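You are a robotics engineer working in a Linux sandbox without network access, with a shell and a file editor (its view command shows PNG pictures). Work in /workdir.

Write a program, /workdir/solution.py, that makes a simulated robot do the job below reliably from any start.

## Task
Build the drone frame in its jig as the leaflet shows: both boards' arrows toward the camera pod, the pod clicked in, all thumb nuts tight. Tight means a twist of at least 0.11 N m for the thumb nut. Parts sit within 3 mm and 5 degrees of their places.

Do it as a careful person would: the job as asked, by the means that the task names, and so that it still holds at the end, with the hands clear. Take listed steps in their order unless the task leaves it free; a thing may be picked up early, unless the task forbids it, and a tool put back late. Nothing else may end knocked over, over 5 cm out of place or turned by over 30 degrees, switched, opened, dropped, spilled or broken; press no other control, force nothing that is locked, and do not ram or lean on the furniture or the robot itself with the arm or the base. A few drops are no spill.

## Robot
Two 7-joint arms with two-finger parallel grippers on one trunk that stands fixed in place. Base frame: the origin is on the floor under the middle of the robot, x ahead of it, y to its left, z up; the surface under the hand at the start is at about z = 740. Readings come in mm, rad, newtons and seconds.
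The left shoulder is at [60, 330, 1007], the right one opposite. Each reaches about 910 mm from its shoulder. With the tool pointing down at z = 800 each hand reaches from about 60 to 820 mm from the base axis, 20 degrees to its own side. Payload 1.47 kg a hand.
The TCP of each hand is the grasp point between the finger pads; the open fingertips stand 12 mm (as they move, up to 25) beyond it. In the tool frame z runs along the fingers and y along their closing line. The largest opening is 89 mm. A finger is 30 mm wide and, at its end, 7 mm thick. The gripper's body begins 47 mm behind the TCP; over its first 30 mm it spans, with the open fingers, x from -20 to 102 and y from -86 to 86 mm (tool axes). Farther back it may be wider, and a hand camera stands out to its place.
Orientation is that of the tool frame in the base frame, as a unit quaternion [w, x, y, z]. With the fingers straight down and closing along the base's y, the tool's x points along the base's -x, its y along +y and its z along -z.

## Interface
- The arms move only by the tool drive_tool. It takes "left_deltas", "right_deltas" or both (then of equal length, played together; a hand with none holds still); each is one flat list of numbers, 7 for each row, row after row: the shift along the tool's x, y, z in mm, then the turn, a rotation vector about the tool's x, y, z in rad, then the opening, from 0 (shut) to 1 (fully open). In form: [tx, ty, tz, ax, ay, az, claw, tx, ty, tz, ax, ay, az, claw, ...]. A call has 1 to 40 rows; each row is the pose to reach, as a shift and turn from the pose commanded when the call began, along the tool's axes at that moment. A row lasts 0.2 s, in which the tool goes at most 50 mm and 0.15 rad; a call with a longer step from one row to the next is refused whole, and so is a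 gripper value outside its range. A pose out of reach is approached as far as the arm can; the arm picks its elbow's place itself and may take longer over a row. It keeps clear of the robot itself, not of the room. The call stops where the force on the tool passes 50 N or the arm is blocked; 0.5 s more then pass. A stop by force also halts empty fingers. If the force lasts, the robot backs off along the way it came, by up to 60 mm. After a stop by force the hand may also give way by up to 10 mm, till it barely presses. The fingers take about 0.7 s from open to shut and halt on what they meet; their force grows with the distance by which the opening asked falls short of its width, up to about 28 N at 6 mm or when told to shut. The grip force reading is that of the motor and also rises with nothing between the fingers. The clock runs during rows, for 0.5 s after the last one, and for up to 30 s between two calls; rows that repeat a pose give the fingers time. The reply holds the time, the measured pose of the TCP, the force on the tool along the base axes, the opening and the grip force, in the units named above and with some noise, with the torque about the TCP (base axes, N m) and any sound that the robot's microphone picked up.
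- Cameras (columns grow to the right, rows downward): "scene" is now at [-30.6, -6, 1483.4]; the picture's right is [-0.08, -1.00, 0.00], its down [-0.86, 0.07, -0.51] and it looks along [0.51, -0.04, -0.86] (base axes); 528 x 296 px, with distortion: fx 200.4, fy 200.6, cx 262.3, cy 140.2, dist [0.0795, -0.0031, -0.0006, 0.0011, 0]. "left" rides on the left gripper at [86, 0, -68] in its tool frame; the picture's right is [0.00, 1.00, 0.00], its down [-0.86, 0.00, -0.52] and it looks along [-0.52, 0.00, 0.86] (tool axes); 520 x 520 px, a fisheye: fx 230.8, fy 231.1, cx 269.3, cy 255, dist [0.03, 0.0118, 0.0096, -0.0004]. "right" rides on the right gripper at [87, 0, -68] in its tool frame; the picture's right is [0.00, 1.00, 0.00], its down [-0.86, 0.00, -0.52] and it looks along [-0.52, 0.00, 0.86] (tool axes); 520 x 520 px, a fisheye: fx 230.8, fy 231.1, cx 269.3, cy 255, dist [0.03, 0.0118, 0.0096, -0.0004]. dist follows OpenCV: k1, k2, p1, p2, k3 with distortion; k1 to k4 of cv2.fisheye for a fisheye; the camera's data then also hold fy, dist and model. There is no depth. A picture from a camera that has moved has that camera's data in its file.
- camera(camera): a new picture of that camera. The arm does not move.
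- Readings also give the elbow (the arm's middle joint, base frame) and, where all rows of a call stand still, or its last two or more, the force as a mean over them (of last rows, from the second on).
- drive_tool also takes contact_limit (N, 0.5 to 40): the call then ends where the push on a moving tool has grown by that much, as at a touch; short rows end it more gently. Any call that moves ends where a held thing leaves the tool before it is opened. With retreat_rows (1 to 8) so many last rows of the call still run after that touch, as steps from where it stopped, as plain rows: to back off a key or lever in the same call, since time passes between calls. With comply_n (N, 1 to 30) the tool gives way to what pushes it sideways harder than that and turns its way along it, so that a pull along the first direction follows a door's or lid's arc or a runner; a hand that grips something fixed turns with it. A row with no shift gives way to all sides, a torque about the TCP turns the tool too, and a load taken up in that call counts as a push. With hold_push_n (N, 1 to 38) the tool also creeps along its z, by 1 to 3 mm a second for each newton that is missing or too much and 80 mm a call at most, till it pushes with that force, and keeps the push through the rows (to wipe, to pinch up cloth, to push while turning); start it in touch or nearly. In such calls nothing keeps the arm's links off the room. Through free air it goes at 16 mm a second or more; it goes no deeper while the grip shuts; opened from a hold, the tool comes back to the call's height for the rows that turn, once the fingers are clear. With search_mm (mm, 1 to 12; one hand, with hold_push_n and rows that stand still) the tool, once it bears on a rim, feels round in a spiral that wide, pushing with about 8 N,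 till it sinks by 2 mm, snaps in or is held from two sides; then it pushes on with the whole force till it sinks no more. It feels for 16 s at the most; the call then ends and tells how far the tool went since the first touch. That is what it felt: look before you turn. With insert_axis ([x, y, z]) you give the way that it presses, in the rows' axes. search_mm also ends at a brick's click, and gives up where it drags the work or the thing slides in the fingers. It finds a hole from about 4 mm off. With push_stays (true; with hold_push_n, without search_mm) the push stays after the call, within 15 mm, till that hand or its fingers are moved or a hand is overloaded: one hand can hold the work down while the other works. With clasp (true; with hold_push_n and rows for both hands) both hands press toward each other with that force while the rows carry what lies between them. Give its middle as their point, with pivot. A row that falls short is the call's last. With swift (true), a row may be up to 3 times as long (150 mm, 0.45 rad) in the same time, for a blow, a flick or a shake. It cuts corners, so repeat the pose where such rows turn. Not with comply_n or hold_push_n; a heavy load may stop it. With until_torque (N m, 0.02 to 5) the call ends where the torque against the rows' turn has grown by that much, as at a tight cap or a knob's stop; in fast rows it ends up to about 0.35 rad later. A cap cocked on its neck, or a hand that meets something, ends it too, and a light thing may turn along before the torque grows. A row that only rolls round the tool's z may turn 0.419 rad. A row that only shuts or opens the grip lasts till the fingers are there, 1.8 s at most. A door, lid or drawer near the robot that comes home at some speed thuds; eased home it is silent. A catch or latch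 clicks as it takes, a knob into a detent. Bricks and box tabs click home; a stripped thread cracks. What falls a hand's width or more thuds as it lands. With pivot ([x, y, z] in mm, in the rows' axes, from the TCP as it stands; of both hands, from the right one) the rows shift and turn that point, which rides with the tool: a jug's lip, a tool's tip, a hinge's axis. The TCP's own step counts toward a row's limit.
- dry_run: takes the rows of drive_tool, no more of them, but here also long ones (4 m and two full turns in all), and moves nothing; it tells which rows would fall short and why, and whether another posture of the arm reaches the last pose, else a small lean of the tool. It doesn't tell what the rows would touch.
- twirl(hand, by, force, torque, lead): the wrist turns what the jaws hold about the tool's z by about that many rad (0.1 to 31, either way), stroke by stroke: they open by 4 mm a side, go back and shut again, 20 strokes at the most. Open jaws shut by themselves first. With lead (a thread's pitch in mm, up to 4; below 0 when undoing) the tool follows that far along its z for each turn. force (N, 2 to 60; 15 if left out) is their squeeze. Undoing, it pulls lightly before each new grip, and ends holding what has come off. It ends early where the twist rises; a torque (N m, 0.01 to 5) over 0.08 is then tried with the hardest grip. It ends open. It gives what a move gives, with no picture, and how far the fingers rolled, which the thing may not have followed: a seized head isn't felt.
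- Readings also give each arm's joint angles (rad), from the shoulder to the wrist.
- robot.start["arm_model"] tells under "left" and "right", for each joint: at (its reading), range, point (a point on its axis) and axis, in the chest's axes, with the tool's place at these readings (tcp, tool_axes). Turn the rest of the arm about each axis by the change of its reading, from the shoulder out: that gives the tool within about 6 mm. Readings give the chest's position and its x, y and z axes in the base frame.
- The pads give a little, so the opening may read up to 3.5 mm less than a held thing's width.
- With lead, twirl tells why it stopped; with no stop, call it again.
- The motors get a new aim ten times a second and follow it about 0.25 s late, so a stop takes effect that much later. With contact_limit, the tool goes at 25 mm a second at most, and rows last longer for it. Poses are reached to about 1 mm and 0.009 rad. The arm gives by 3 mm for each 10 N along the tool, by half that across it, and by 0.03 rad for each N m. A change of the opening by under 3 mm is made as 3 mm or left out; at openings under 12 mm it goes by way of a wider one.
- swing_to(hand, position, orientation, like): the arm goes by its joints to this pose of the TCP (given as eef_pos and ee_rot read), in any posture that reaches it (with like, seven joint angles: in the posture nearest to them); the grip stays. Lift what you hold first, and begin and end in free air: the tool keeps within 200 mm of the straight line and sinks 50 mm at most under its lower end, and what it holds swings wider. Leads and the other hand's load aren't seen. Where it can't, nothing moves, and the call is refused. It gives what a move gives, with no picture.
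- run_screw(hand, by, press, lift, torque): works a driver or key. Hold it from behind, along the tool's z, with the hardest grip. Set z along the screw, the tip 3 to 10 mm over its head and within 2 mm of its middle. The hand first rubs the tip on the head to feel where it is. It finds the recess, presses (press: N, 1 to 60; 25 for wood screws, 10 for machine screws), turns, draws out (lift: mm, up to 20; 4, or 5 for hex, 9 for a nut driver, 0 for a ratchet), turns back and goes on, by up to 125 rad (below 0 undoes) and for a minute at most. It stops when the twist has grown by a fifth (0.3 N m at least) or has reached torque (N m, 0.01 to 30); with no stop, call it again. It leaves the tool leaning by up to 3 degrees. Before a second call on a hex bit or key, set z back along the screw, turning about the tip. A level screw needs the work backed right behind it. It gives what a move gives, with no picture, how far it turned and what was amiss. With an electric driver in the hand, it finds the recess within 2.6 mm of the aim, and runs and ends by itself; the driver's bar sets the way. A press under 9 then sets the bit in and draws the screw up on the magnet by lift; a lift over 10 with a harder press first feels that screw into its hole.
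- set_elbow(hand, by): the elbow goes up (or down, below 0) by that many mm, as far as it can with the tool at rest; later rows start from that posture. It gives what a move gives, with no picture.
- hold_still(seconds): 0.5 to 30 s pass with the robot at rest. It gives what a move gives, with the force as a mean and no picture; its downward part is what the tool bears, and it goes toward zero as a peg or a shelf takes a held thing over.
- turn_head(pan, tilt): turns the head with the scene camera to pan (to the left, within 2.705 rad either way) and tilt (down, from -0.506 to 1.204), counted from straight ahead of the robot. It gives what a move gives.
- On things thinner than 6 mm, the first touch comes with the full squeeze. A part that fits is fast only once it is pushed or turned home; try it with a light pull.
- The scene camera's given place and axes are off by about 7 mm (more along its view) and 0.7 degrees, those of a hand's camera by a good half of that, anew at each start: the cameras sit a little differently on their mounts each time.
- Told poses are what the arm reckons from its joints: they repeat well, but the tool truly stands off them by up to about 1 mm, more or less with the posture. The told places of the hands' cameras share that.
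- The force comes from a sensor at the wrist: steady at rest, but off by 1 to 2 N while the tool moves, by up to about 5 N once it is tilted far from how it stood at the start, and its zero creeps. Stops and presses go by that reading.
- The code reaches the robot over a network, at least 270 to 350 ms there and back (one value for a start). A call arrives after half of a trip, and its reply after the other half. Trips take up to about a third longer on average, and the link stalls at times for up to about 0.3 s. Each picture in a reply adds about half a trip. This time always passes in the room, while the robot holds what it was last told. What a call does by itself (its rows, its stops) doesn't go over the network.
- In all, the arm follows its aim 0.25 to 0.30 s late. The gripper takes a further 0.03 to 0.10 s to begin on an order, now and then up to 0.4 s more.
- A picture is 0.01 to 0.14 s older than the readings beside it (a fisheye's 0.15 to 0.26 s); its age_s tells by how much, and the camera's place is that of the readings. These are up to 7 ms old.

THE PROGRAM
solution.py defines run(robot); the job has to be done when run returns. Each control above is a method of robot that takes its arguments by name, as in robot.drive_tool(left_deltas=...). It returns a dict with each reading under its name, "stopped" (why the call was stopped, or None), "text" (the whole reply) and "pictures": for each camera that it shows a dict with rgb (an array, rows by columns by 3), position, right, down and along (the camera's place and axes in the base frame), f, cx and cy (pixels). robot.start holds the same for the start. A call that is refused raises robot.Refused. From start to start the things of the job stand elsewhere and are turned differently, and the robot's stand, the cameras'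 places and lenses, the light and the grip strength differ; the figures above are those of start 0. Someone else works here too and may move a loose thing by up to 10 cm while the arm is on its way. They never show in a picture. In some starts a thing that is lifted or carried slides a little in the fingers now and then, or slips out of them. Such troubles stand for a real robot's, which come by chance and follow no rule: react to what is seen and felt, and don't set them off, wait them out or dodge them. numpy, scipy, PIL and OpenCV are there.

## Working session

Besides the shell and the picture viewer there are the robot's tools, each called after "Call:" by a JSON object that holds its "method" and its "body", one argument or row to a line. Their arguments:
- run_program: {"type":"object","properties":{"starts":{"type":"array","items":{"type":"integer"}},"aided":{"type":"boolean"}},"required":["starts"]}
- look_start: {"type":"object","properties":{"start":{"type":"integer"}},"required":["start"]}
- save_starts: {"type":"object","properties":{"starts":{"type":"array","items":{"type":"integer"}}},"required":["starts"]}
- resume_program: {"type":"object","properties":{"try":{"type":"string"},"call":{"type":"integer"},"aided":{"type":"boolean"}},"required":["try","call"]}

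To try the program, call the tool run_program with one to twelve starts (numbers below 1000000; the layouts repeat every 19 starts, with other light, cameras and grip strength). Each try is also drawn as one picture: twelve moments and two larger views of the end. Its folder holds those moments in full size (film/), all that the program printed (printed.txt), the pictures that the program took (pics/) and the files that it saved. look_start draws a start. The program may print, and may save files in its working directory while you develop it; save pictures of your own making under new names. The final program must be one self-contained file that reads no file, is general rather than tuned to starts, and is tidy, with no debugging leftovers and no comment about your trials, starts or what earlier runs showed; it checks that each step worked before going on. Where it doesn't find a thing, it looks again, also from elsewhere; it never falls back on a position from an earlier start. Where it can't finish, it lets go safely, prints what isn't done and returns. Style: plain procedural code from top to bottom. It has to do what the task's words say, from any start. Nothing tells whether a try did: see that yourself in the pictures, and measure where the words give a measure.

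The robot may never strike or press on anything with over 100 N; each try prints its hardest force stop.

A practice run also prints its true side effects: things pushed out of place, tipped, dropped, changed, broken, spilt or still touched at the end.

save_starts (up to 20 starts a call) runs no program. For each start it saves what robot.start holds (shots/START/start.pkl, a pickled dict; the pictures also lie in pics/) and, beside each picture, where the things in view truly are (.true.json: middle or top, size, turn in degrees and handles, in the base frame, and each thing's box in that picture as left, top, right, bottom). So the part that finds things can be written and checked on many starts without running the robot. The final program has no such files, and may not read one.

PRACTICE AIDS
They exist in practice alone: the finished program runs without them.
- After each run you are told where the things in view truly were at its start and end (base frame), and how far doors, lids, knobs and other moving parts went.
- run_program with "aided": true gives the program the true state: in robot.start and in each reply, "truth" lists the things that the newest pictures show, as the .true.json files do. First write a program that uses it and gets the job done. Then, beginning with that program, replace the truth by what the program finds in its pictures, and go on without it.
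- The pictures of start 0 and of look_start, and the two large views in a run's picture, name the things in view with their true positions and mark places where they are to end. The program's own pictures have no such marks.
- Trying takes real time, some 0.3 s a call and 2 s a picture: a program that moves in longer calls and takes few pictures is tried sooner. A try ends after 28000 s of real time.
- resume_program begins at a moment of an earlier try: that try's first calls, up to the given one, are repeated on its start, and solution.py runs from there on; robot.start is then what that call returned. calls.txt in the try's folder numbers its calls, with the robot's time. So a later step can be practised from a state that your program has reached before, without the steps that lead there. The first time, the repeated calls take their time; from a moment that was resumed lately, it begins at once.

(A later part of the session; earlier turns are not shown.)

```bash
cd /workdir; cat dev/s0_*.py dev/s1_*.py
```

```text
"""Builds the drone frame in its jig, in the order of the leaflet.

Lengths are mm, angles rad, poses 4 x 4 matrices in the base frame. A part's own frame has its
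origin on its underside, z up; the jig's has its origin in the middle of the bottom plate's top
face, with x toward the pod.
"""
import cv2
import numpy as np
from scipy import ndimage
from scipy.optimize import least_squares
from scipy.spatial.transform import Rotation

HANDS = ("left", "right")
SIDE = {"left": 1.0, "right": -1.0}
DEG = np.pi / 180

STATE = {}


# ---------------------------------------------------------------- poses

def frame(place=(0, 0, 0), yaw=0.0):
    pose = np.eye(4)
    pose[:2, :2] = [[np.cos(yaw), -np.sin(yaw)], [np.sin(yaw), np.cos(yaw)]]
    pose[:3, 3] = place
    return pose


def twist(step):
    """The pose made by a shift and a rotation vector, given as six numbers."""
    pose = frame(step[:3])
    pose[:3, :3] = Rotation.from_rotvec(np.array(step[3:6], float)).as_matrix()
    return pose


def untwist(pose):
    return np.r_[pose[:3, 3], Rotation.from_matrix(pose[:3, :3]).as_rotvec()]


def inverse(pose):
    back = np.eye(4)
    back[:3, :3] = pose[:3, :3].T
    back[:3, 3] = -pose[:3, :3].T @ pose[:3, 3]
    return back


def carry(pose, points):
    return np.asarray(points, float) @ pose[:3, :3].T + pose[:3, 3]


def shifted(pose, shift):
    return frame(shift) @ pose


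def yaw_of(pose):
    return np.arctan2(pose[1, 0], pose[0, 0])


def tilt_of(pose):
    return np.arccos(min(1.0, abs(pose[2, 2])))


def wrap(angle):
    return (angle + np.pi) % (2 * np.pi) - np.pi


def unit(vectors):
    vectors = np.asarray(vectors, float)
    return vectors / (np.linalg.norm(vectors, axis=-1, keepdims=True) + 1e-12)


def apart(a, b):
    """The level distance between two places."""
    return np.hypot(a[0] - b[0], a[1] - b[1])


FLIP = np.diag([-1.0, 1.0, -1.0, 1.0])


def tool_at(place, yaw, pitch=0.0):
    """The tool pointing down with its camera looking toward yaw; pitch leans the fingers that way."""
    return frame(place, yaw) @ twist([0, 0, 0, 0, -pitch, 0]) @ FLIPcat: 'dev/s0_*.py': No such file or directory
```

```bash
cd /workdir; cat dev/s2_*.py dev/s3_*.py
```

```text
# ---------------------------------------------------------------- shapes of the kit

# What an edge is told by: either of two weightings of red, green and blue that give more inside than outside.
LIGHT, DARK, YELLOW = (0.33, 0.33, 0.33), (-0.33, -0.33, -0.33), (0.5, 0.5, -1.0)
TONES = {
    "any": [LIGHT, DARK], "dark": [DARK] * 2, "light": [LIGHT] * 2, "yellow": [YELLOW] * 2, "gold": [YELLOW, LIGHT],
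    "blue": [(-1.0, 0.0, 1.0)] * 2, "orange": [(1.0, -0.3, -0.7)] * 2, "purple": [(0.4, -1.0, 0.6)] * 2,
    "red": [(1.0, -0.6, -0.4)] * 2,
}
OUTER, INNER = 47.0, 21.57      # how far the long and the short bolts stand from the middle
DIAGONALS = np.pi / 4 + np.arange(4) * np.pi / 2


def polar(radius, angle):
    return np.stack([radius * np.cos(angle), radius * np.sin(angle)], -1)


def circle(radius, centre=(0, 0), count=32):
    return polar(radius, np.arange(count) * 2 * np.pi / count) + centre


def box(x0, x1, y0, y1):
    return np.array([[x0, y0], [x1, y0], [x1, y1], [x0, y1]], float)


def mirrored(half):
    """The closed outline whose half at y > 0 is given from front to rear."""
    half = np.array(half, float)
    return np.vstack([half, half[::-1] * [1, -1]])


def at_height(points, z):
    return np.c_[points, np.full(len(points), float(z))]


def turned(points, angle):
    return carry(frame(yaw=angle), at_height(points, 0))[:, :2]


def rim(outline, z, tone, depth=0.0, step=2.0, margin=0.0):
    """Points along a level outline (anticlockwise) that tops a wall of this depth."""
    ends = np.roll(outline, -1, 0)
    lengths = np.linalg.norm(ends - outline, axis=1)
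    total = np.r_[0, np.cumsum(lengths)]
    count = max(10, int(total[-1] / step))
    along = (np.arange(count) + 0.5) * total[-1] / count
    side = np.searchsorted(total, along) - 1
    keep = (along - total[side] >= margin) & (total[side + 1] - along >= margin)
    along, side = along[keep], side[keep]
    way = unit(ends - outline)[side]
    points = outline[side] + way * (along - total[side])[:, None]
    return {"point": at_height(points, z), "way": at_height(way, 0), "depth": depth, "tone": tone}


def drum(radius, z0, z1, centre=(0, 0)):
    return np.vstack([at_height(circle(radius, centre), z) for z in (z0, z1)])


def brick(x0, x1, y0, y1, z0, z1):
    return np.vstack([at_height(box(x0, x1, y0, y1), z) for z in (z0, z1)])


def lobe(angle, start, end):
    """The outline of the ear of a plate round a long bolt, between two points on its flanks."""
    arc = polar(9.0, np.linspace(-np.pi / 2, np.pi / 2, 13)) + [OUTER, 0]
    return turned(np.vstack([[start, -9], arc, [end, 9]]), angle)


def corner(x, y, radius, start):
    return polar(radius, start + np.linspace(0, np.pi / 2, 5)) + [x, y]


def jig_shape():
    pads = [rim(turned(box(120, 150, -15, 15), a), 0, "blue", step=3, margin=2) for a in DIAGONALS]
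    return {"rims": pads, "solids": []}


def bottom_shape():
    half = np.vstack([corner(103, 16, 5, 0), lobe(DIAGONALS[0], 38.7, 26.4), lobe(DIAGONALS[1], 26.4, 38.7),
                      corner(-75, 16, 5, np.pi / 2)])
    outline = rim(mirrored(half), 0, "any", depth=3.0)
    free = (outline["point"][:, 0] > -53) & (outline["point"][:, 0] < 57)
    outline.update(point=outline["point"][free], way=outline["way"][free])
    clips = [brick(47.1, 50.2, -8, 8, 1.7, 3.1), brick(103.6, 106.7, -8.8, 8.8, 1.8, 4.5),
             brick(58.1, 91.9, 18.15, 21.2, 2.6, 5.5), brick(58.1, 91.9, -21.2, -18.15, 2.6, 5.5)]
    bolts = [drum(size, 0, top, polar(radius, a)) for a in DIAGONALS for size, top, radius in ((2, 50.3, OUTER), (1.5, 30.5, INNER))]
    return {"rims": [outline], "solids": [(clip, "orange") for clip in clips] + [(bolt, "light") for bolt in bolts]}


def arm_shape():
    """The origin lies at the inner hole, x runs out to the motor."""
    outline = rim(mirrored([(104, 6.4), (50, 6.6), (35, 7.5), (-4, 7.5), (-10.8, 0.01)]), 6, "any", depth=6.0, step=1.5)
    free = outline["point"][:, 0] < 98
    outline.update(point=outline["point"][free], way=outline["way"][free])
    holes = [rim(circle(1.75), 6, "any", step=1), rim(circle(2.25, (OUTER - INNER, 0)), 6, "any", step=1)]
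    return {"rims": [outline] + holes, "solids": [(drum(14.3, 13, 22.5, (113.43, 0)), "red")]}


def middle_shape():
    outline = np.vstack([lobe(a, 26.4, 26.4) for a in DIAGONALS])
    holes = [rim(circle(size, polar(radius, a)), 3, "any", step=1) for a in DIAGONALS for size, radius in ((2.25, OUTER), (1.75, INNER))]
    return {"rims": [rim(outline, 3, "any", depth=3.0)] + holes, "solids": []}


def top_shape():
    half = np.vstack([lobe(DIAGONALS[0], 33.4, 26.4), lobe(DIAGONALS[1], 26.4, 38.7), corner(-74, 15, 6, np.pi / 2)])
    holes = [rim(circle(2.25, polar(OUTER, a)), 3, "any", step=1) for a in DIAGONALS]
    return {"rims": [rim(mirrored(half), 3, "any", depth=3.0)] + holes, "solids": []}


def board_shape(ring_tone, arrow, chip, chip_tone, z):
    rims = [rim(mirrored(arrow), z, "light", step=1.2, margin=0.8), rim(box(-chip, chip, -chip, chip), z, chip_tone, margin=1)]
    rims += [rim(circle(1.85, polar(INNER, a)), 8, "dark", step=0.9) for a in DIAGONALS]
    return {"rims": rims, "solids": [(drum(3.6, 5, 8, polar(INNER, a)), ring_tone) for a in DIAGONALS]}


def pod_shape():
    half = np.array([(-28.2, 18.3, 4.9), (-26.9, 17.9, 12.9), (20.9, 17.2, 1.3), (26.6, 14, 2.7), (27.4, 8.8, -2.5), (28.6, 10.6, 3.6),
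                     (29.7, 7, 4.1), (-23.9, 16.9, 21.1), (-20.2, 16.4, 28.7), (5.8, 11.8, 41.8), (13.3, 15.6, 33.9),
                     (14.6, 11, 35.9), (8.9, 16.3, 35), (7.3, 10, 42.8), (-16.3, 10.1, 33.7)])
    return {"rims": [], "solids": [(np.vstack([half, half * [1, -1, 1]]), "orange")]}


SHAPES = {
    "jig": jig_shape(),
    "bottom plate": bottom_shape(),
    "motor arm": arm_shape(),
    "middle plate": middle_shape(),
    "speed controller": board_shape("blue", [(9.4, 0.01), (0, 7.4), (0, 2.8), (-9, 2.8)], 11.5, "red", 7.5),
    "flight controller": board_shape("yellow", [(7, 0.01), (0, 5.7), (0, 2.1), (-6.8, 2.1)], 7.5, "dark", 6.5),
    "camera pod": pod_shape(),
    "spacer": {"rims": [rim(circle(2.3), 28, "dark", step=1)],
               "solids": [(drum(4.85, 0, 28), "purple"), (drum(5.25, 8, 20), "purple")]},
    "top plate": top_shape(),
    "thumb nut": {"rims": [rim(circle(2.0), 10.5, "dark", step=1)], "solids": [(drum(7.6, 1.5, 10.5), "gold")]},
}


# The parts in the order of the leaflet.
#   seats: their places on the frame; turns: their symmetry; entry: the height at which they meet bolts or clips;
#   floor: the fingertips' least height at the seat; middle, size: where they are in their own frame and how far they
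#   extend; tall: whether they stand in a hand's way; doubt: how far off a rough pose may be; slight: the roll and
#   pitch in degrees that pass for level; sure: how well their edges must agree with the pictures
FLAT = dict(turns=1, entry=51, middle=(0, 0, 3), tall=False, doubt=(4, 4, 6, 0.03, 0.03, 0.08), slight=(3, 3), sure=0.62)
ROUND = dict(turns=24, entry=51, size=9, tall=True, doubt=(4, 4, 1.5, 0.02, 0.02, 0), slight=(5, 5), sure=0.58)
KIT = {
    "motor arm": dict(FLAT, seats=[frame((*polar(INNER, a), 0), a) for a in DIAGONALS], floor=-2.5, middle=(60, 0, 3),
                      size=50, tall=True, doubt=(5, 5, 6, 0.1, 0.1, 0.05), slight=(9, 2)),
    "middle plate": dict(FLAT, seats=[frame((0, 0, 6))], turns=4, floor=0, size=40, sure=0.66),
    "speed controller": dict(FLAT, seats=[frame((0, 0, 9))], entry=31.5, floor=9, size=22),
    "flight controller": dict(FLAT, seats=[frame((0, 0, 17))], entry=31.5, floor=17, size=20),
    "camera pod": dict(FLAT, seats=[frame((73.8, 0, 1.5))], entry=6, floor=6, middle=(0, 0, 18), size=25, tall=True,
                       doubt=(8, 8, 4, 0.05, 0.05, 0.3)),
    "spacer": dict(ROUND, seats=[frame((*polar(OUTER, a), 9)) for a in DIAGONALS], floor=25, middle=(0, 0, 14)),
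    "top plate": dict(FLAT, seats=[frame((0, 0, 37))], floor=26, size=50, sure=0.76),
    "thumb nut": dict(ROUND, seats=[frame((*polar(OUTER, a), 43.6)) for a in DIAGONALS], floor=43, middle=(0, 0, 6)),
}


def grips(places, yaws, tips, widths, steepest=32, firm=True):
    """Ways to take a part: at these places along its x, the first the best, from these sides and with several leans.

    tips is the fingertips' height over its underside, wanted and at most; widths are that of the part, and the openings
    to take it and to let it go. Only a firm grip will do for putting it on the frame.
    """
    return [{"x": x, "yaw": yaw * DEG, "lean": lean * DEG, "tips": tips, "widths": widths, "firm": firm,
             "cost": (lean / 11) ** 2 + abs(x - places[0]) / 8}
            for x in places for yaw in yaws for lean in (0, -6, 6, -11, 11, -16, 16, -21, 21, -26, -32) if abs(lean) <= steepest]


GRIPS = {
    "motor arm": (grips((72, 80, 60, 46), (0, 180), (0.3, 3), (13.6, 26, 22))
                  + grips((30, 14), (0, 180), (0.3, 3), (15.0, 27, 23), firm=False)
                  + grips((113.43,), range(0, 360, 30), (9, 15), (28.6, 44, 40), firm=False)),
    "middle plate": grips((0,), (0,), (-4, 1.5), (56.1, 66, 64)),
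    "speed controller": grips((0,), (0, 180), (-5, 2), (41.2, 54, 50)),
    "flight controller": grips((0,), (0, 90, 180, 270), (-5, 2), (37.8, 52, 48)),
    "camera pod": grips((-3,), (0, 180), (12, 19), (32.9, 50, 46)),
    "spacer": grips((0, -8, 8), (0,), (12, 19), (10.8, 26, 20)),
    "top plate": grips((0,), (0, 180), (-5, 1.5), (56.1, 66, 64)),
    "thumb nut": grips((0, -10.5, 10.5), (0,), (1.5, 6.5), (15.5, 28, 24), steepest=16),
}


# ---------------------------------------------------------------- pictures

MOUNT = np.eye(4)               # a hand's camera in its tool frame, as it is told
MOUNT[:3, :3] = [[0, -0.8563, -0.5165], [1, 0, 0], [0, -0.5165, 0.8563]]
MOUNT[:3, :3] = Rotation.from_matrix(MOUNT[:3, :3]).as_matrix()
MOUNT[:3, 3] = [86.55, 0, -68.0]


def tip_depth(width):
    """How far the fingertips stand beyond the TCP at this opening."""
    return np.interp(width, [0, 14, 27, 40, 54, 70, 89], [24.4, 24.9, 24.9, 24.0, 22.0, 18.3, 12.0])


def make_view(picture, hand, place, width):
    """A picture with its colours balanced on the white body of the gripper, and its camera."""
    rgb = np.asarray(picture["rgb"], np.float32)
    rows, columns = rgb.shape[:2]
    white = np.median(rgb[int(0.88 * rows):int(0.95 * rows), int(0.4 * columns):int(0.6 * columns)], (0, 1)) + 1
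    rgb = rgb * (white.mean() / white)
    level = np.percentile(rgb[int(0.15 * rows):int(0.6 * rows):4, int(0.2 * columns):int(0.8 * columns):4], 70)
    tool = frame(place)
    axes = Rotation.from_matrix(np.array([picture["right"], picture["down"], picture["along"]]).T).as_matrix()
    tool[:3, :3] = axes @ MOUNT[:3, :3].T
    return {"rgb": (rgb * (180 / max(level, 20))).astype(np.float32), "hand": hand, "width": width,
            "tool": tool, "eye": tool @ STATE[hand]["mount"],
            "f": np.array([picture["f"], picture.get("fy", picture["f"])]),
            "centre": np.array([picture["cx"], picture["cy"]]), "dist": np.array(picture["dist"], float)}


def lens(view, seen):
    """Pixels of points given in the camera's own axes."""
    off_axis = np.hypot(seen[..., 0], seen[..., 1]) + 1e-9
    angle = np.arctan2(off_axis, seen[..., 2])
    bent = angle * np.polyval(np.r_[view["dist"][::-1], 1], angle * angle)
    return seen[..., :2] * (bent / off_axis)[..., None] * view["f"] + view["centre"]


def project(view, points):
    return lens(view, carry(inverse(view["eye"]), points))


def rays(view, pixels):
    flat = (np.asarray(pixels, float) - view["centre"]) / view["f"]
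    bent = np.linalg.norm(flat, axis=-1) + 1e-9
    angle = bent
    for _ in range(10):
        angle = bent / np.polyval(np.r_[view["dist"][::-1], 1], angle * angle)
    seen = np.concatenate([flat * (np.sin(angle) / bent)[..., None], np.cos(angle)[..., None]], -1)
    return seen @ view["eye"][:3, :3].T


def on_level(view, pixels, z):
    way, origin = rays(view, pixels), view["eye"][:3, 3]
    return origin + way * ((z - origin[2]) / np.minimum(way[..., 2], -1e-3))[..., None]


def sample(image, pixels, method=cv2.INTER_CUBIC):
    pixels = np.asarray(pixels, np.float32)
    return cv2.remap(image, pixels[..., 0], pixels[..., 1], method)


def gripper_boxes(width):
    tip, half = tip_depth(width), width / 2
    boxes = [((-25, -110, -200), (46, 110, -44))]
    for sign in (1, -1):
        for x, y0, y1, z0, z1 in ((16, -0.3, 8.5, -44, tip - 1), (16, 0, 13, -44, tip - 17), (20, 2, 42, -60, tip - 38)):
            ys = sorted((sign * (half + y0), sign * (half + y1)))
            boxes.append(((-x, ys[0], z0), (x, ys[1], z1)))
    return np.array(boxes, float)


def in_sight(view, points, backdrop=False):
    """Which points are in the picture and not behind the gripper; with backdrop, nor in front of it."""
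    to_tool = inverse(view["tool"])
    origin = carry(to_tool, view["eye"][:3, 3])
    way = carry(to_tool, points) - origin
    way = np.where(np.abs(way) < 1e-6, 1e-6, way)
    seen = np.linalg.norm(project(view, points) - np.array(view["rgb"].shape[1::-1]) / 2, axis=-1) < 0.485 * len(view["rgb"])
    for low, high in gripper_boxes(view["width"]):
        first, second = (low - origin) / way, (high - origin) / way
        enter, leave = np.minimum(first, second).max(-1), np.maximum(first, second).min(-1)
        seen &= ~((enter < leave) & (leave > 0) & ((enter < 1.01) | backdrop))
    return seen


def covered(view, parts):
    """The view with a map of how high these parts, given by kind and pose, stand at each of its pixels."""
    cover = np.zeros(view["rgb"].shape[:2], np.float32)
    pieces = [carry(pose, corners) for kind, pose in parts for corners, _ in SHAPES[kind]["solids"]]
    pieces += [carry(pose, np.vstack([line["point"] for line in SHAPES[kind]["rims"]])) for kind, pose in parts if SHAPES[kind]["rims"]]
    for points in sorted(pieces, key=lambda points: points[:, 2].max()):
        cv2.fillConvexPoly(cover, cv2.convexHull(np.round(project(view, points)).astype(np.int32)), float(points[:, 2].max()))
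    return dict(view, cover=cv2.dilate(cover, np.ones((7, 7))))


def top_view(view, centre, size, scale):
    """The picture laid out on a level square round centre: its colours, and the place of each pixel."""
    steps = (np.arange(int(size / scale)) - (int(size / scale) - 1) / 2) * scale
    places = np.stack(np.broadcast_arrays(centre[0] + steps[None], centre[1] + steps[:, None], centre[2]), -1)
    return sample(view["rgb"], project(view, places)), places


# ---------------------------------------------------------------- fitting a shape to edges

def inside(hull, points):
    """How far 2D points lie within a convex anticlockwise outline."""
    way = unit(np.roll(hull, -1, 0) - hull)
    offset = points[:, None] - hull
    return (way[:, 0] * offset[..., 1] - way[:, 1] * offset[..., 0]).min(1)


def shape_edges(shape, eye):
    """The edges of a shape as seen from eye, in its own frame: points, directions, outward normals, tones."""
    pieces, hulls = [], []
    for line in shape["rims"]:
        point, out = line["point"].copy(), np.cross(line["way"], [0, 0, 1.0])
        point[np.sum(out * (eye - point), 1) > 0, 2] -= line["depth"]
        if eye[2] > line["point"][0, 2]:
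            pieces.append((point, line["way"], out, line["tone"], None))
    for number, (corners, tone) in enumerate(shape["solids"]):
        middle = corners.mean(0)
        ahead = unit(middle - eye)
        across = unit(np.cross(ahead, [0.31, 0.57, 0.76]))
        axes = np.array([across, np.cross(ahead, across), ahead])
        seen = (corners - eye) @ axes.T
        flat = seen[:, :2] / seen[:, 2:] * np.linalg.norm(middle - eye)
        order = cv2.convexHull(flat.astype(np.float32), returnPoints=False)[:, 0]
        hulls.append((axes, np.linalg.norm(middle - eye), flat[order], middle))
        start, end = corners[order], corners[np.roll(order, -1)]
        total = np.r_[0, np.cumsum(np.linalg.norm(flat[np.roll(order, -1)] - flat[order], axis=1))]
        along = np.arange(0.5, total[-1], 1.3)
        side = np.searchsorted(total, along) - 1
        way = (end - start)[side]
        point = start[side] + way * ((along - total[side]) / np.diff(total)[side])[:, None]
        out = unit(np.cross(way, point - eye))
        pieces.append((point, unit(way), out * np.sign(np.sum(out * (point - middle), 1))[:, None], tone, number))
    result = []
    for point, way, out, tone, own in pieces:
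        keep = np.ones(len(point), bool)
        for number, (axes, distance, hull, middle) in enumerate(hulls):
            seen = (point - eye) @ axes.T
            if number != own and (own is not None or tone == "any"):
                keep &= inside(hull, seen[:, :2] / np.maximum(seen[:, 2:], 1) * distance) < -0.3
        result.append((point[keep], way[keep], out[keep], np.full(keep.sum(), tone, "U8")))
    return [np.concatenate(column) for column in zip(*result)]


def find_edges(view, shape, pose, reach):
    """For the visible edge points of a shape at pose: where the picture has that edge, within reach pixels."""
    point, way, out, tone = shape_edges(shape, carry(inverse(pose), view["eye"][:3, 3]))
    keep = in_sight(view, carry(pose, point), tone == "any") & in_sight(view, carry(pose, point + 1.5 * out), tone == "any")
    if "cover" in view and len(point):
        keep &= carry(pose, point)[:, 2] > sample(view["cover"], project(view, carry(pose, point))[None], cv2.INTER_NEAREST)[0]
    point, way, out, tone = point[keep], way[keep], out[keep], tone[keep]
    pixel = project(view, carry(pose, point))
    tangent = unit(project(view, carry(pose, point + 0.1 * way)) - pixel)
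    normal = tangent[:, ::-1] * [1, -1]
    normal *= np.sign(np.sum(normal * (project(view, carry(pose, point + 0.1 * out)) - pixel), 1))[:, None]
    if not len(point):
        return {"point": point, "pixel": pixel, "normal": normal, "found": np.zeros(0, bool), "tone": tone, "strength": np.zeros(0)}
    steps = np.arange(-reach - 2.5, reach + 2.6, 0.5)
    line = pixel[:, None] + steps[:, None] * normal[:, None]
    colours = sum(sample(view["rgb"], line + side * tangent[:, None]) for side in (-0.8, 0, 0.8)) / 3
    profiles = np.einsum("nsc,nkc->nsk", colours, np.array([TONES[t] for t in tone]))
    fall = np.max(-5 * ndimage.gaussian_filter1d(profiles, 1.4, axis=1, order=1, mode="nearest")[:, 4:-4], 2)
    fall *= (tone != "orange")[:, None] | (profiles[:, 8:, 0] < 0.5 * profiles[:, :-8, 0])
    steps = steps[4:-4]
    peak = (fall[:, 1:-1] >= fall[:, :-2]) & (fall[:, 1:-1] > fall[:, 2:])
    merit = np.sqrt(np.maximum(fall[:, 1:-1], 0)) * peak / (1 + (steps[1:-1] / (1.2 * reach)) ** 2)
    rows, best = np.arange(len(point)), merit.argmax(1) + 1
    before, top, after = fall[rows, best - 1], fall[rows, best], fall[rows, best + 1]
    offset = steps[best] + np.clip(0.25 * (before - after) / np.minimum(before - 2 * top + after, -1e-6), -0.5, 0.5)
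    return {"point": point, "pixel": pixel + offset[:, None] * normal, "normal": normal, "tone": tone,
            "found": (merit.max(1) > 0) & (top > 9), "strength": top}


def misfit(view, edges, pose):
    """How many pixels each edge point of a shape at pose lies off the edge found for it."""
    return np.sum((project(view, carry(pose, edges["point"])) - edges["pixel"]) * edges["normal"], 1)


def weighted_misfit(view, edges, pose):
    return misfit(view, edges, pose) * edges["found"] * np.clip(edges["strength"] / 30, 0.3, 1)


def robust_solve(residuals, start, spread, scale):
    """The numbers that make the residuals small, outliers aside, and stay near zero by their spread."""
    values, spread = np.array(start, float), np.array(spread, float)
    free = np.flatnonzero(spread > 0)
    for _ in range(4):
        now = residuals(values)
        slopes = np.stack([(residuals(values + 1e-4 * np.eye(len(values))[i]) - now) / 1e-4 for i in free], 1)
        weight = 1 / (1 + (now / scale) ** 2) ** 2 / (scale + 0.3) ** 2
        normal = slopes.T @ (slopes * weight[:, None]) + np.diag(spread[free] ** -2)
        values[free] -= np.linalg.solve(normal, slopes.T @ (weight * now) + values[free] / spread[free] ** 2)
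    return values


def agreement(views, shape, pose):
    """The share of the shape's visible edge points that lie on an edge in the pictures, and their number."""
    hits = []
    for view in views:
        edges = find_edges(view, shape, pose, 2.0)
        hits.append(edges["found"] & (np.abs(misfit(view, edges, pose)) < 0.9))
    hits = np.concatenate(hits)
    return hits.sum() / max(len(hits), 1), len(hits)


def fit(views, shape, guess, spread, reaches=(6, 4, 2.5, 1.5), axes=None):
    """The pose near guess at which the shape lies on the pictures' edges.

    spread is the doubt in the guess along and about the shape's own axes, or the given ones.
    """
    axes = twist(untwist(guess if axes is None else axes))
    rest, step = inverse(axes) @ guess, np.zeros(6)
    for reach in reaches:
        edges = [find_edges(view, shape, axes @ twist(step) @ rest, reach) for view in views]

        def residuals(values):
            pose = axes @ twist(values) @ rest
            return np.concatenate([weighted_misfit(view, found, pose) for view, found in zip(views, edges)])

        step = robust_solve(residuals, step, spread, 0.5 * reach)
    return twist(untwist(axes @ twist(step) @ rest))
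```

```bash
cd /workdir; cat dev/s4_*.py dev/s5_*.py
```

```text
# ---------------------------------------------------------------- moving

OPEN = 88.7                     # the largest opening
TABLE = 740.0
TRAVEL = TABLE + 125            # the TCP's height on the way: what it holds clears all on the table
WRIST = 247.0                   # from the TCP back to the wrist
REACH = 709.0                   # from the shoulder to the wrist
UPRIGHT = 445.0                 # how far out the wrist is when the upper arm stands upright
WRIST_STOP = 16 * DEG           # kept free at both ends of the wrist's one turn


class GiveUp(Exception):
    """The job cannot be finished; the text says why."""


def begin(robot):
    STATE.clear()
    STATE.update(robot=robot, reading=robot.start, heard="", mounted=[], loose={kind: [] for kind in KIT}, failed=[], held=None)
    chest, axes = np.array(robot.start["chest position"]), np.array(robot.start["chest axes"])
    for hand in HANDS:
        STATE[hand] = {"aim": tool_pose(hand), "samples": 1, "opening": min(OPEN, width_of(hand)), "mount": MOUNT.copy(),
                       "shoulder": chest + np.array(robot.start["arm_model"][hand]["point"][0]) @ axes, "parked": False}


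def call(name, **arguments):
    STATE["reading"] = getattr(STATE["robot"], name)(**arguments)
    STATE["heard"] += str(STATE["reading"].get("heard", ""))
    return STATE["reading"]


def tool_pose(hand):
    w, x, y, z = STATE["reading"][hand + "_ee_rot"]
    pose = frame(STATE["reading"][hand + "_eef_pos"])
    pose[:3, :3] = Rotation.from_quat([x, y, z, w]).as_matrix()
    return pose


def width_of(hand):
    return STATE["reading"][hand + "_gripper_width"]


def force_on(hand):
    return np.array(STATE["reading"][hand + "_contact_force"], float)


def wrist_of(tool):
    return tool[:3, 3] - WRIST * tool[:3, 2]


def bearing(hand, place):
    way = place - STATE[hand]["shoulder"]
    return np.arctan2(way[1], way[0])


def heading_of(tool):
    return yaw_of(tool @ FLIP)


def turn_of(hand, tool):
    """How far the wrist is wound at this pose, from 0 at one of its stops to a full turn at the other."""
    return SIDE[hand] * (heading_of(tool) - bearing(hand, wrist_of(tool))) % (2 * np.pi)


def turn_now(hand):
    joint = STATE["reading"][hand + "_joint angles"][6] + np.pi
    return joint + wrap(turn_of(hand, STATE[hand]["aim"]) - joint)


def stretch(hand, tool):
    return np.linalg.norm(wrist_of(tool) - STATE[hand]["shoulder"])


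def within_reach(hand, tool):
    return 230 < stretch(hand, tool) < REACH and WRIST_STOP < turn_of(hand, tool) < 2 * np.pi - WRIST_STOP


def raised(tool, height=TRAVEL):
    return shifted(tool, (0, 0, max(0.0, height - tool[2, 3])))


def wound(hand, place, turn, pitch=0.0):
    """The tool pointing down at place, with the wrist wound by turn."""
    return tool_at(place, bearing(hand, np.array(place, float)) + SIDE[hand] * turn, pitch)


def drive(hand, path, opening=None, **options):
    """Plays poses as the rows of one call, with one opening or one for each. True if they ran to the end."""
    arm = STATE[hand]
    openings = np.broadcast_to(arm["opening"] if opening is None else opening, len(path))
    back, arm["opening"] = inverse(arm["aim"]), openings[-1]
    rows = [float(value) for pose, gap in zip(path, openings) for value in (*untwist(back @ pose), min(gap / OPEN, 1))]
    stopped = call("drive_tool", **{hand + "_deltas": rows}, **options)["stopped"]
    now = tool_pose(hand)
    if stopped and "line" in stopped:
        poses = [arm["aim"]] + path
        poses = [pose for start, end in zip(poses, poses[1:]) for pose in line(start, end, 0.25)]
        arm["aim"] = min(poses, key=lambda pose: np.linalg.norm(untwist(inverse(pose) @ now) * [1, 1, 1, 50, 50, 50]))
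        arm["samples"] = 1
    elif stopped or "hold_push_n" in options:
        arm.update(aim=now, samples=1)
    else:
        arm["aim"] = path[-1]
    return not stopped


def line(start, end, step):
    """Poses from start to end, the short way round, at most step mm apart."""
    turn = untwist(inverse(start) @ end)[3:]
    count = int(max(1, np.ceil(np.linalg.norm(end[:3, 3] - start[:3, 3]) / step), np.ceil(np.linalg.norm(turn) / 0.14)))
    path = [start @ twist(np.r_[0, 0, 0, turn * i / count]) for i in range(1, count + 1)]
    for i, pose in enumerate(path):
        pose[:3, 3] = start[:3, 3] + (end[:3, 3] - start[:3, 3]) * (i + 1) / count
    return path


def roll(start, angle, step=0.41, sink=0.0):
    """Poses that roll the tool round its z by angle, sinking along it by so much in all."""
    count = int(np.ceil(abs(angle) / step))
    return [start @ twist(np.array([0, 0, sink, 0, 0, angle]) * i / count) for i in range(1, count + 1)]


def go(hand, target, opening=None, step=45.0, rest=0, **options):
    return drive(hand, line(STATE[hand]["aim"], target, step) + [target] * rest, opening, **options)


def crossing(hand, start, end, turn):
    """Poses from start, where the wrist is wound by turn, to end, without passing the wrist's stops."""
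    swing = wrap(bearing(hand, wrist_of(end)) - bearing(hand, wrist_of(start))) + SIDE[hand] * (turn_of(hand, end) - turn)
    count = int(max(1, np.ceil(np.linalg.norm(end[:3, 3] - start[:3, 3]) / 47)))
    spare = np.sign(swing) * max(0.0, abs(swing) - 0.13 * count)
    before, after = [], []
    if abs(spare) > 0.3 and tilt_of(start) < 0.02 and (start[0, 3] < end[0, 3] or tilt_of(end) >= 0.02):
        before = roll(start, -spare)
        start, swing = before[-1], swing - spare
    elif abs(spare) > 0.3 and tilt_of(end) < 0.02:
        end, swing = end @ twist([0, 0, 0, 0, 0, spare]), swing - spare
        after = roll(end, -spare)
    swing += wrap(heading_of(end) - heading_of(start) - swing)
    leans = [untwist(frame(yaw=-heading_of(pose)) @ pose @ FLIP)[3:] for pose in (start, end)]
    count = int(max(count, np.ceil((abs(swing) + np.linalg.norm(leans[1] - leans[0])) / 0.145)))
    path = [frame(start[:3, 3] + (end[:3, 3] - start[:3, 3]) * part, heading_of(start) + swing * part)
            @ twist(np.r_[0, 0, 0, leans[0] + (leans[1] - leans[0]) * part]) @ FLIP for part in np.arange(1, count + 1) / count]
    return before + path + after


def route(hand, target):
    """Poses that lead to target: straight up to the travelling height, across, and straight down."""
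    start = STATE[hand]["aim"]
    if apart(start[:3, 3], target[:3, 3]) < 12 and abs(turn_of(hand, target) - turn_now(hand)) < 0.15:
        return line(start, target, 30)
    top, over = raised(start), raised(target)
    rise = line(start, top, 30) if top[2, 3] > start[2, 3] + 1 else []
    fall = line(over, target, 30) if over[2, 3] > target[2, 3] + 1 else []
    return rise + crossing(hand, top if rise else start, over if fall else target, turn_now(hand)) + fall


def arrived(hand):
    """Corrects the record of the commanded pose by the reading in free air. True if the two were close."""
    arm = STATE[hand]
    off = untwist(inverse(arm["aim"]) @ tool_pose(hand))
    close = np.linalg.norm(off[:3]) < 2.2 and np.linalg.norm(off[3:]) < 0.02
    arm["samples"] = arm["samples"] + 1 if close else 1
    arm["aim"] = arm["aim"] @ twist(off / arm["samples"])
    return close


def swing(hand, target):
    """Takes the arm by its joints to well above target, with its elbow upright. False if it finds no way."""
    over = raised(target, TRAVEL + 50)
    x, y, z, w = Rotation.from_matrix(over[:3, :3]).as_quat()
    out = apart(wrist_of(over), STATE[hand]["shoulder"]) - UPRIGHT
    like = [-SIDE[hand] * bearing(hand, wrist_of(over)), out / 300, 0, 2.2 - out / 260, 0, 0.95, turn_of(hand, over) - np.pi]
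    if STATE[hand]["aim"][2, 3] < TRAVEL + 45:
        go(hand, raised(STATE[hand]["aim"], TRAVEL + 50), step=30)
    try:
        call("swing_to", hand=hand, position=over[:3, 3].tolist(), orientation=[w, x, y, z], like=[float(v) for v in like])
    except STATE["robot"].Refused:
        note('swing refused', hand, np.array(STATE['reading'][hand + '_joint angles']))  # dev
        return False
    STATE[hand].update(aim=tool_pose(hand), samples=1)
    return True


def straighten(hand, target):
    """Brings an arm whose elbow has drifted aside back upright on its way to target, if need be from a plain posture."""
    if not swing(hand, target):
        shoulder, now = STATE[hand]["shoulder"], STATE[hand]["aim"]
        place = (*shoulder[:2] + polar(UPRIGHT, bearing(hand, now[:3, 3])), TRAVEL + 50)
        drive(hand, route(hand, wound(hand, place, turn_now(hand)))[:40])
        call("set_elbow", hand=hand, by=300)
        swing(hand, tool_pose(hand))


def fly(hand, target, opening=None):
    """Takes the tool to target through free air. True if it got there and no stop came between."""
    STATE[hand]["parked"] = False
    joints = STATE["reading"][hand + "_joint angles"]
    far = apart(STATE[hand]["aim"][:3, 3], target[:3, 3]) > 120
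    drifted = far and not STATE["held"] and (abs(joints[2]) > 0.6 or abs(joints[4]) > 0.45)
    for attempt in range(4):
        if attempt == 2 or (attempt == 0 and drifted):
            straighten(hand, target)
        path = route(hand, target) + [target] * 2
        if not all(drive(hand, path[i:i + 40], opening) for i in range(0, len(path), 40)):
            return False
        if arrived(hand):
            return True
        note('not arrived', hand, pp(target), pp(tool_pose(hand)), np.array(STATE['reading'][hand + '_joint angles']))  # dev
    return False


def park(hand):
    """Takes a hand out of the other one's way."""
    if not STATE[hand]["parked"]:
        place = STATE[hand]["shoulder"] + [330, SIDE[hand] * 170, -40]
        fly(hand, wound(hand, place, np.clip(turn_now(hand), 1.0, 5.2)))
        STATE[hand]["parked"] = True


def use(hand):
    park(HANDS[1 - HANDS.index(hand)])


def look(hand):
    call("hold_still", seconds=0.5)
    picture = STATE["robot"].camera(camera=hand)["pictures"][hand]
    return make_view(picture, hand, tool_pose(hand)[:3, 3], width_of(hand))


# ---------------------------------------------------------------- the jig, and the cameras' mounts

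# Colours as hue from, hue to (degrees), least saturation, least brightness.
COLOURS = {"blue": (200, 232, 0.42, 70), "orange": (18, 35, 0.5, 70), "red": (350, 22, 0.17, 90),
           "purple": (250, 300, 0.27, 50), "yellow": (35, 66, 0.33, 80)}


def coloured(rgb, colour):
    low, high, saturation, brightness = COLOURS[colour]
    hsv = cv2.cvtColor(cv2.GaussianBlur(np.maximum(rgb, 0), (0, 0), 0.8), cv2.COLOR_RGB2HSV)
    return ((hsv[..., 0] - low) % 360 < (high - low) % 360) & (hsv[..., 1] > saturation) & (hsv[..., 2] > brightness)


def blobs(view, colour, z, least, most):
    """Patches of a colour whose area on the level z is between least and most: their pixels and middles."""
    count, labels = cv2.connectedComponents(coloured(view["rgb"], colour).astype(np.uint8))
    found = []
    for number, window in enumerate(ndimage.find_objects(labels), 1):
        pixels = np.argwhere(labels[window] == number)[:, ::-1] + [window[1].start, window[0].start]
        middle, right, below = on_level(view, pixels.mean(0) + [[0, 0], [1, 0], [0, 1]], z)
        area = len(pixels) * np.linalg.norm(np.cross(right - middle, below - middle))
        if least < area < most and len(pixels) > 5 and apart(middle, view["eye"][:3, 3]) < 1.6 * (view["eye"][2, 3] - z):
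            found.append({"pixels": pixels, "middle": middle, "area": area})
    return found


def jig_in(view):
    """The jig's rough pose from its four blue pads and the orange clips for the pod, or None."""
    z = TABLE + 13
    pads = np.array([blob["middle"] for blob in blobs(view, "blue", z, 450, 1700)]).reshape(-1, 3)
    corners = at_height(polar(135.0, DIAGONALS), 0)
    for first in pads:
        for second in pads:
            pose = frame((first + second) / 2, np.arctan2(*(first - second)[1::-1]) - DIAGONALS[0])
            gaps = np.linalg.norm(carry(pose, corners)[:, None] - pads, axis=2).min(1)
            if np.sort(gaps)[2] < 16 and max(gaps[0], gaps[2]) < 16:
                colours, places = top_view(view, pose[:3, 3], 240, 1.0)
                clips = carry(inverse(pose), places[coloured(colours, "orange")])
                votes = [np.sum(np.linalg.norm(clips[:, :2] - polar(80.0, k * np.pi / 2), axis=1) < 40) for k in range(4)]
                if max(votes) > 40:
                    return pose @ frame(yaw=np.argmax(votes) * np.pi / 2)
    return None


def find_jig():
    start = STATE["robot"].start
    for hand in HANDS:
        if hand in start["pictures"]:
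            jig = jig_in(make_view(start["pictures"][hand], hand, start[hand + "_eef_pos"], start[hand + "_gripper_width"]))
            if jig is not None:
                return jig
    for hand, x, y in (("left", 450, 50), ("left", 600, 150), ("right", 450, -150), ("right", 600, -100)):
        use(hand)
        fly(hand, wound(hand, (x, y, TABLE + 270), 0.7), OPEN)
        jig = jig_in(look(hand))
        if jig is not None:
            return jig
    raise GiveUp("the jig was not found")


def nearest_place(hand, place, limit):
    """The place, drawn toward the shoulder as far as needed to lie within limit of it."""
    shoulder, place = STATE[hand]["shoulder"], np.array(place, float)
    place[:2] = shoulder[:2] + (place[:2] - shoulder[:2]) * min(1.0, limit / apart(place, shoulder))
    return place


def calibrate(hand, views):
    """Finds how the camera sits on its mount, and the jig, from views of the jig's pads. True if they agree."""
    jig, values = STATE["jig"], np.zeros(12)

    def remounted(values):
        return [dict(view, eye=view["tool"] @ MOUNT @ twist(values[:6])) for view in views]

    def residuals(values):
        pose = jig @ twist(values[6:])
        return np.concatenate([weighted_misfit(view, found, pose) for view, found in zip(remounted(values), edges)])

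    for reach in (14, 10, 7, 4, 2.5, 1.5):
        edges = [find_edges(view, SHAPES["jig"], jig @ twist(values[6:]), reach) for view in remounted(values)]
        values = robust_solve(residuals, values, [5, 5, 6, 0.008, 0.008, 0.008, 15, 15, 5, 0, 0, 0.1], 0.5 * reach)
    jig = jig @ twist(values[6:])
    share, count = agreement(remounted(values), SHAPES["jig"], jig)
    note('calibrate', hand, values[:3], values[3:6] * 1e3, pp(jig), share, count)  # dev
    if share < 0.7 or count < 80 * len(views):
        return False
    STATE[hand].update(mount=MOUNT @ twist(values[:6]), level=jig[2, 3])
    STATE["jig"] = jig
    for view in views:
        view["eye"] = view["tool"] @ STATE[hand]["mount"]
    return True


def study_jig(hand):
    """Looks at the jig from all round and calibrates the hand's camera on it."""
    stands = [(40, 0, 150), (115, 16, 135), (180, -20, 150), (245, 0, 115), (320, 14, 160)]
    views = []
    for attempt in range(2):
        for turn, pitch, height in stands[::-1] if turn_now(hand) > np.pi else stands:
            place = nearest_place(hand, STATE["jig"][:3, 3] + [-15, SIDE[hand] * 25, height + 25 * attempt], 620)
            if fly(hand, wound(hand, place, turn * DEG, pitch * DEG), OPEN):
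                views.append(look(hand))
        if len(views) > 3 and calibrate(hand, views):
            return views
    raise GiveUp("the %s camera could not be calibrated on the jig" % hand)
```

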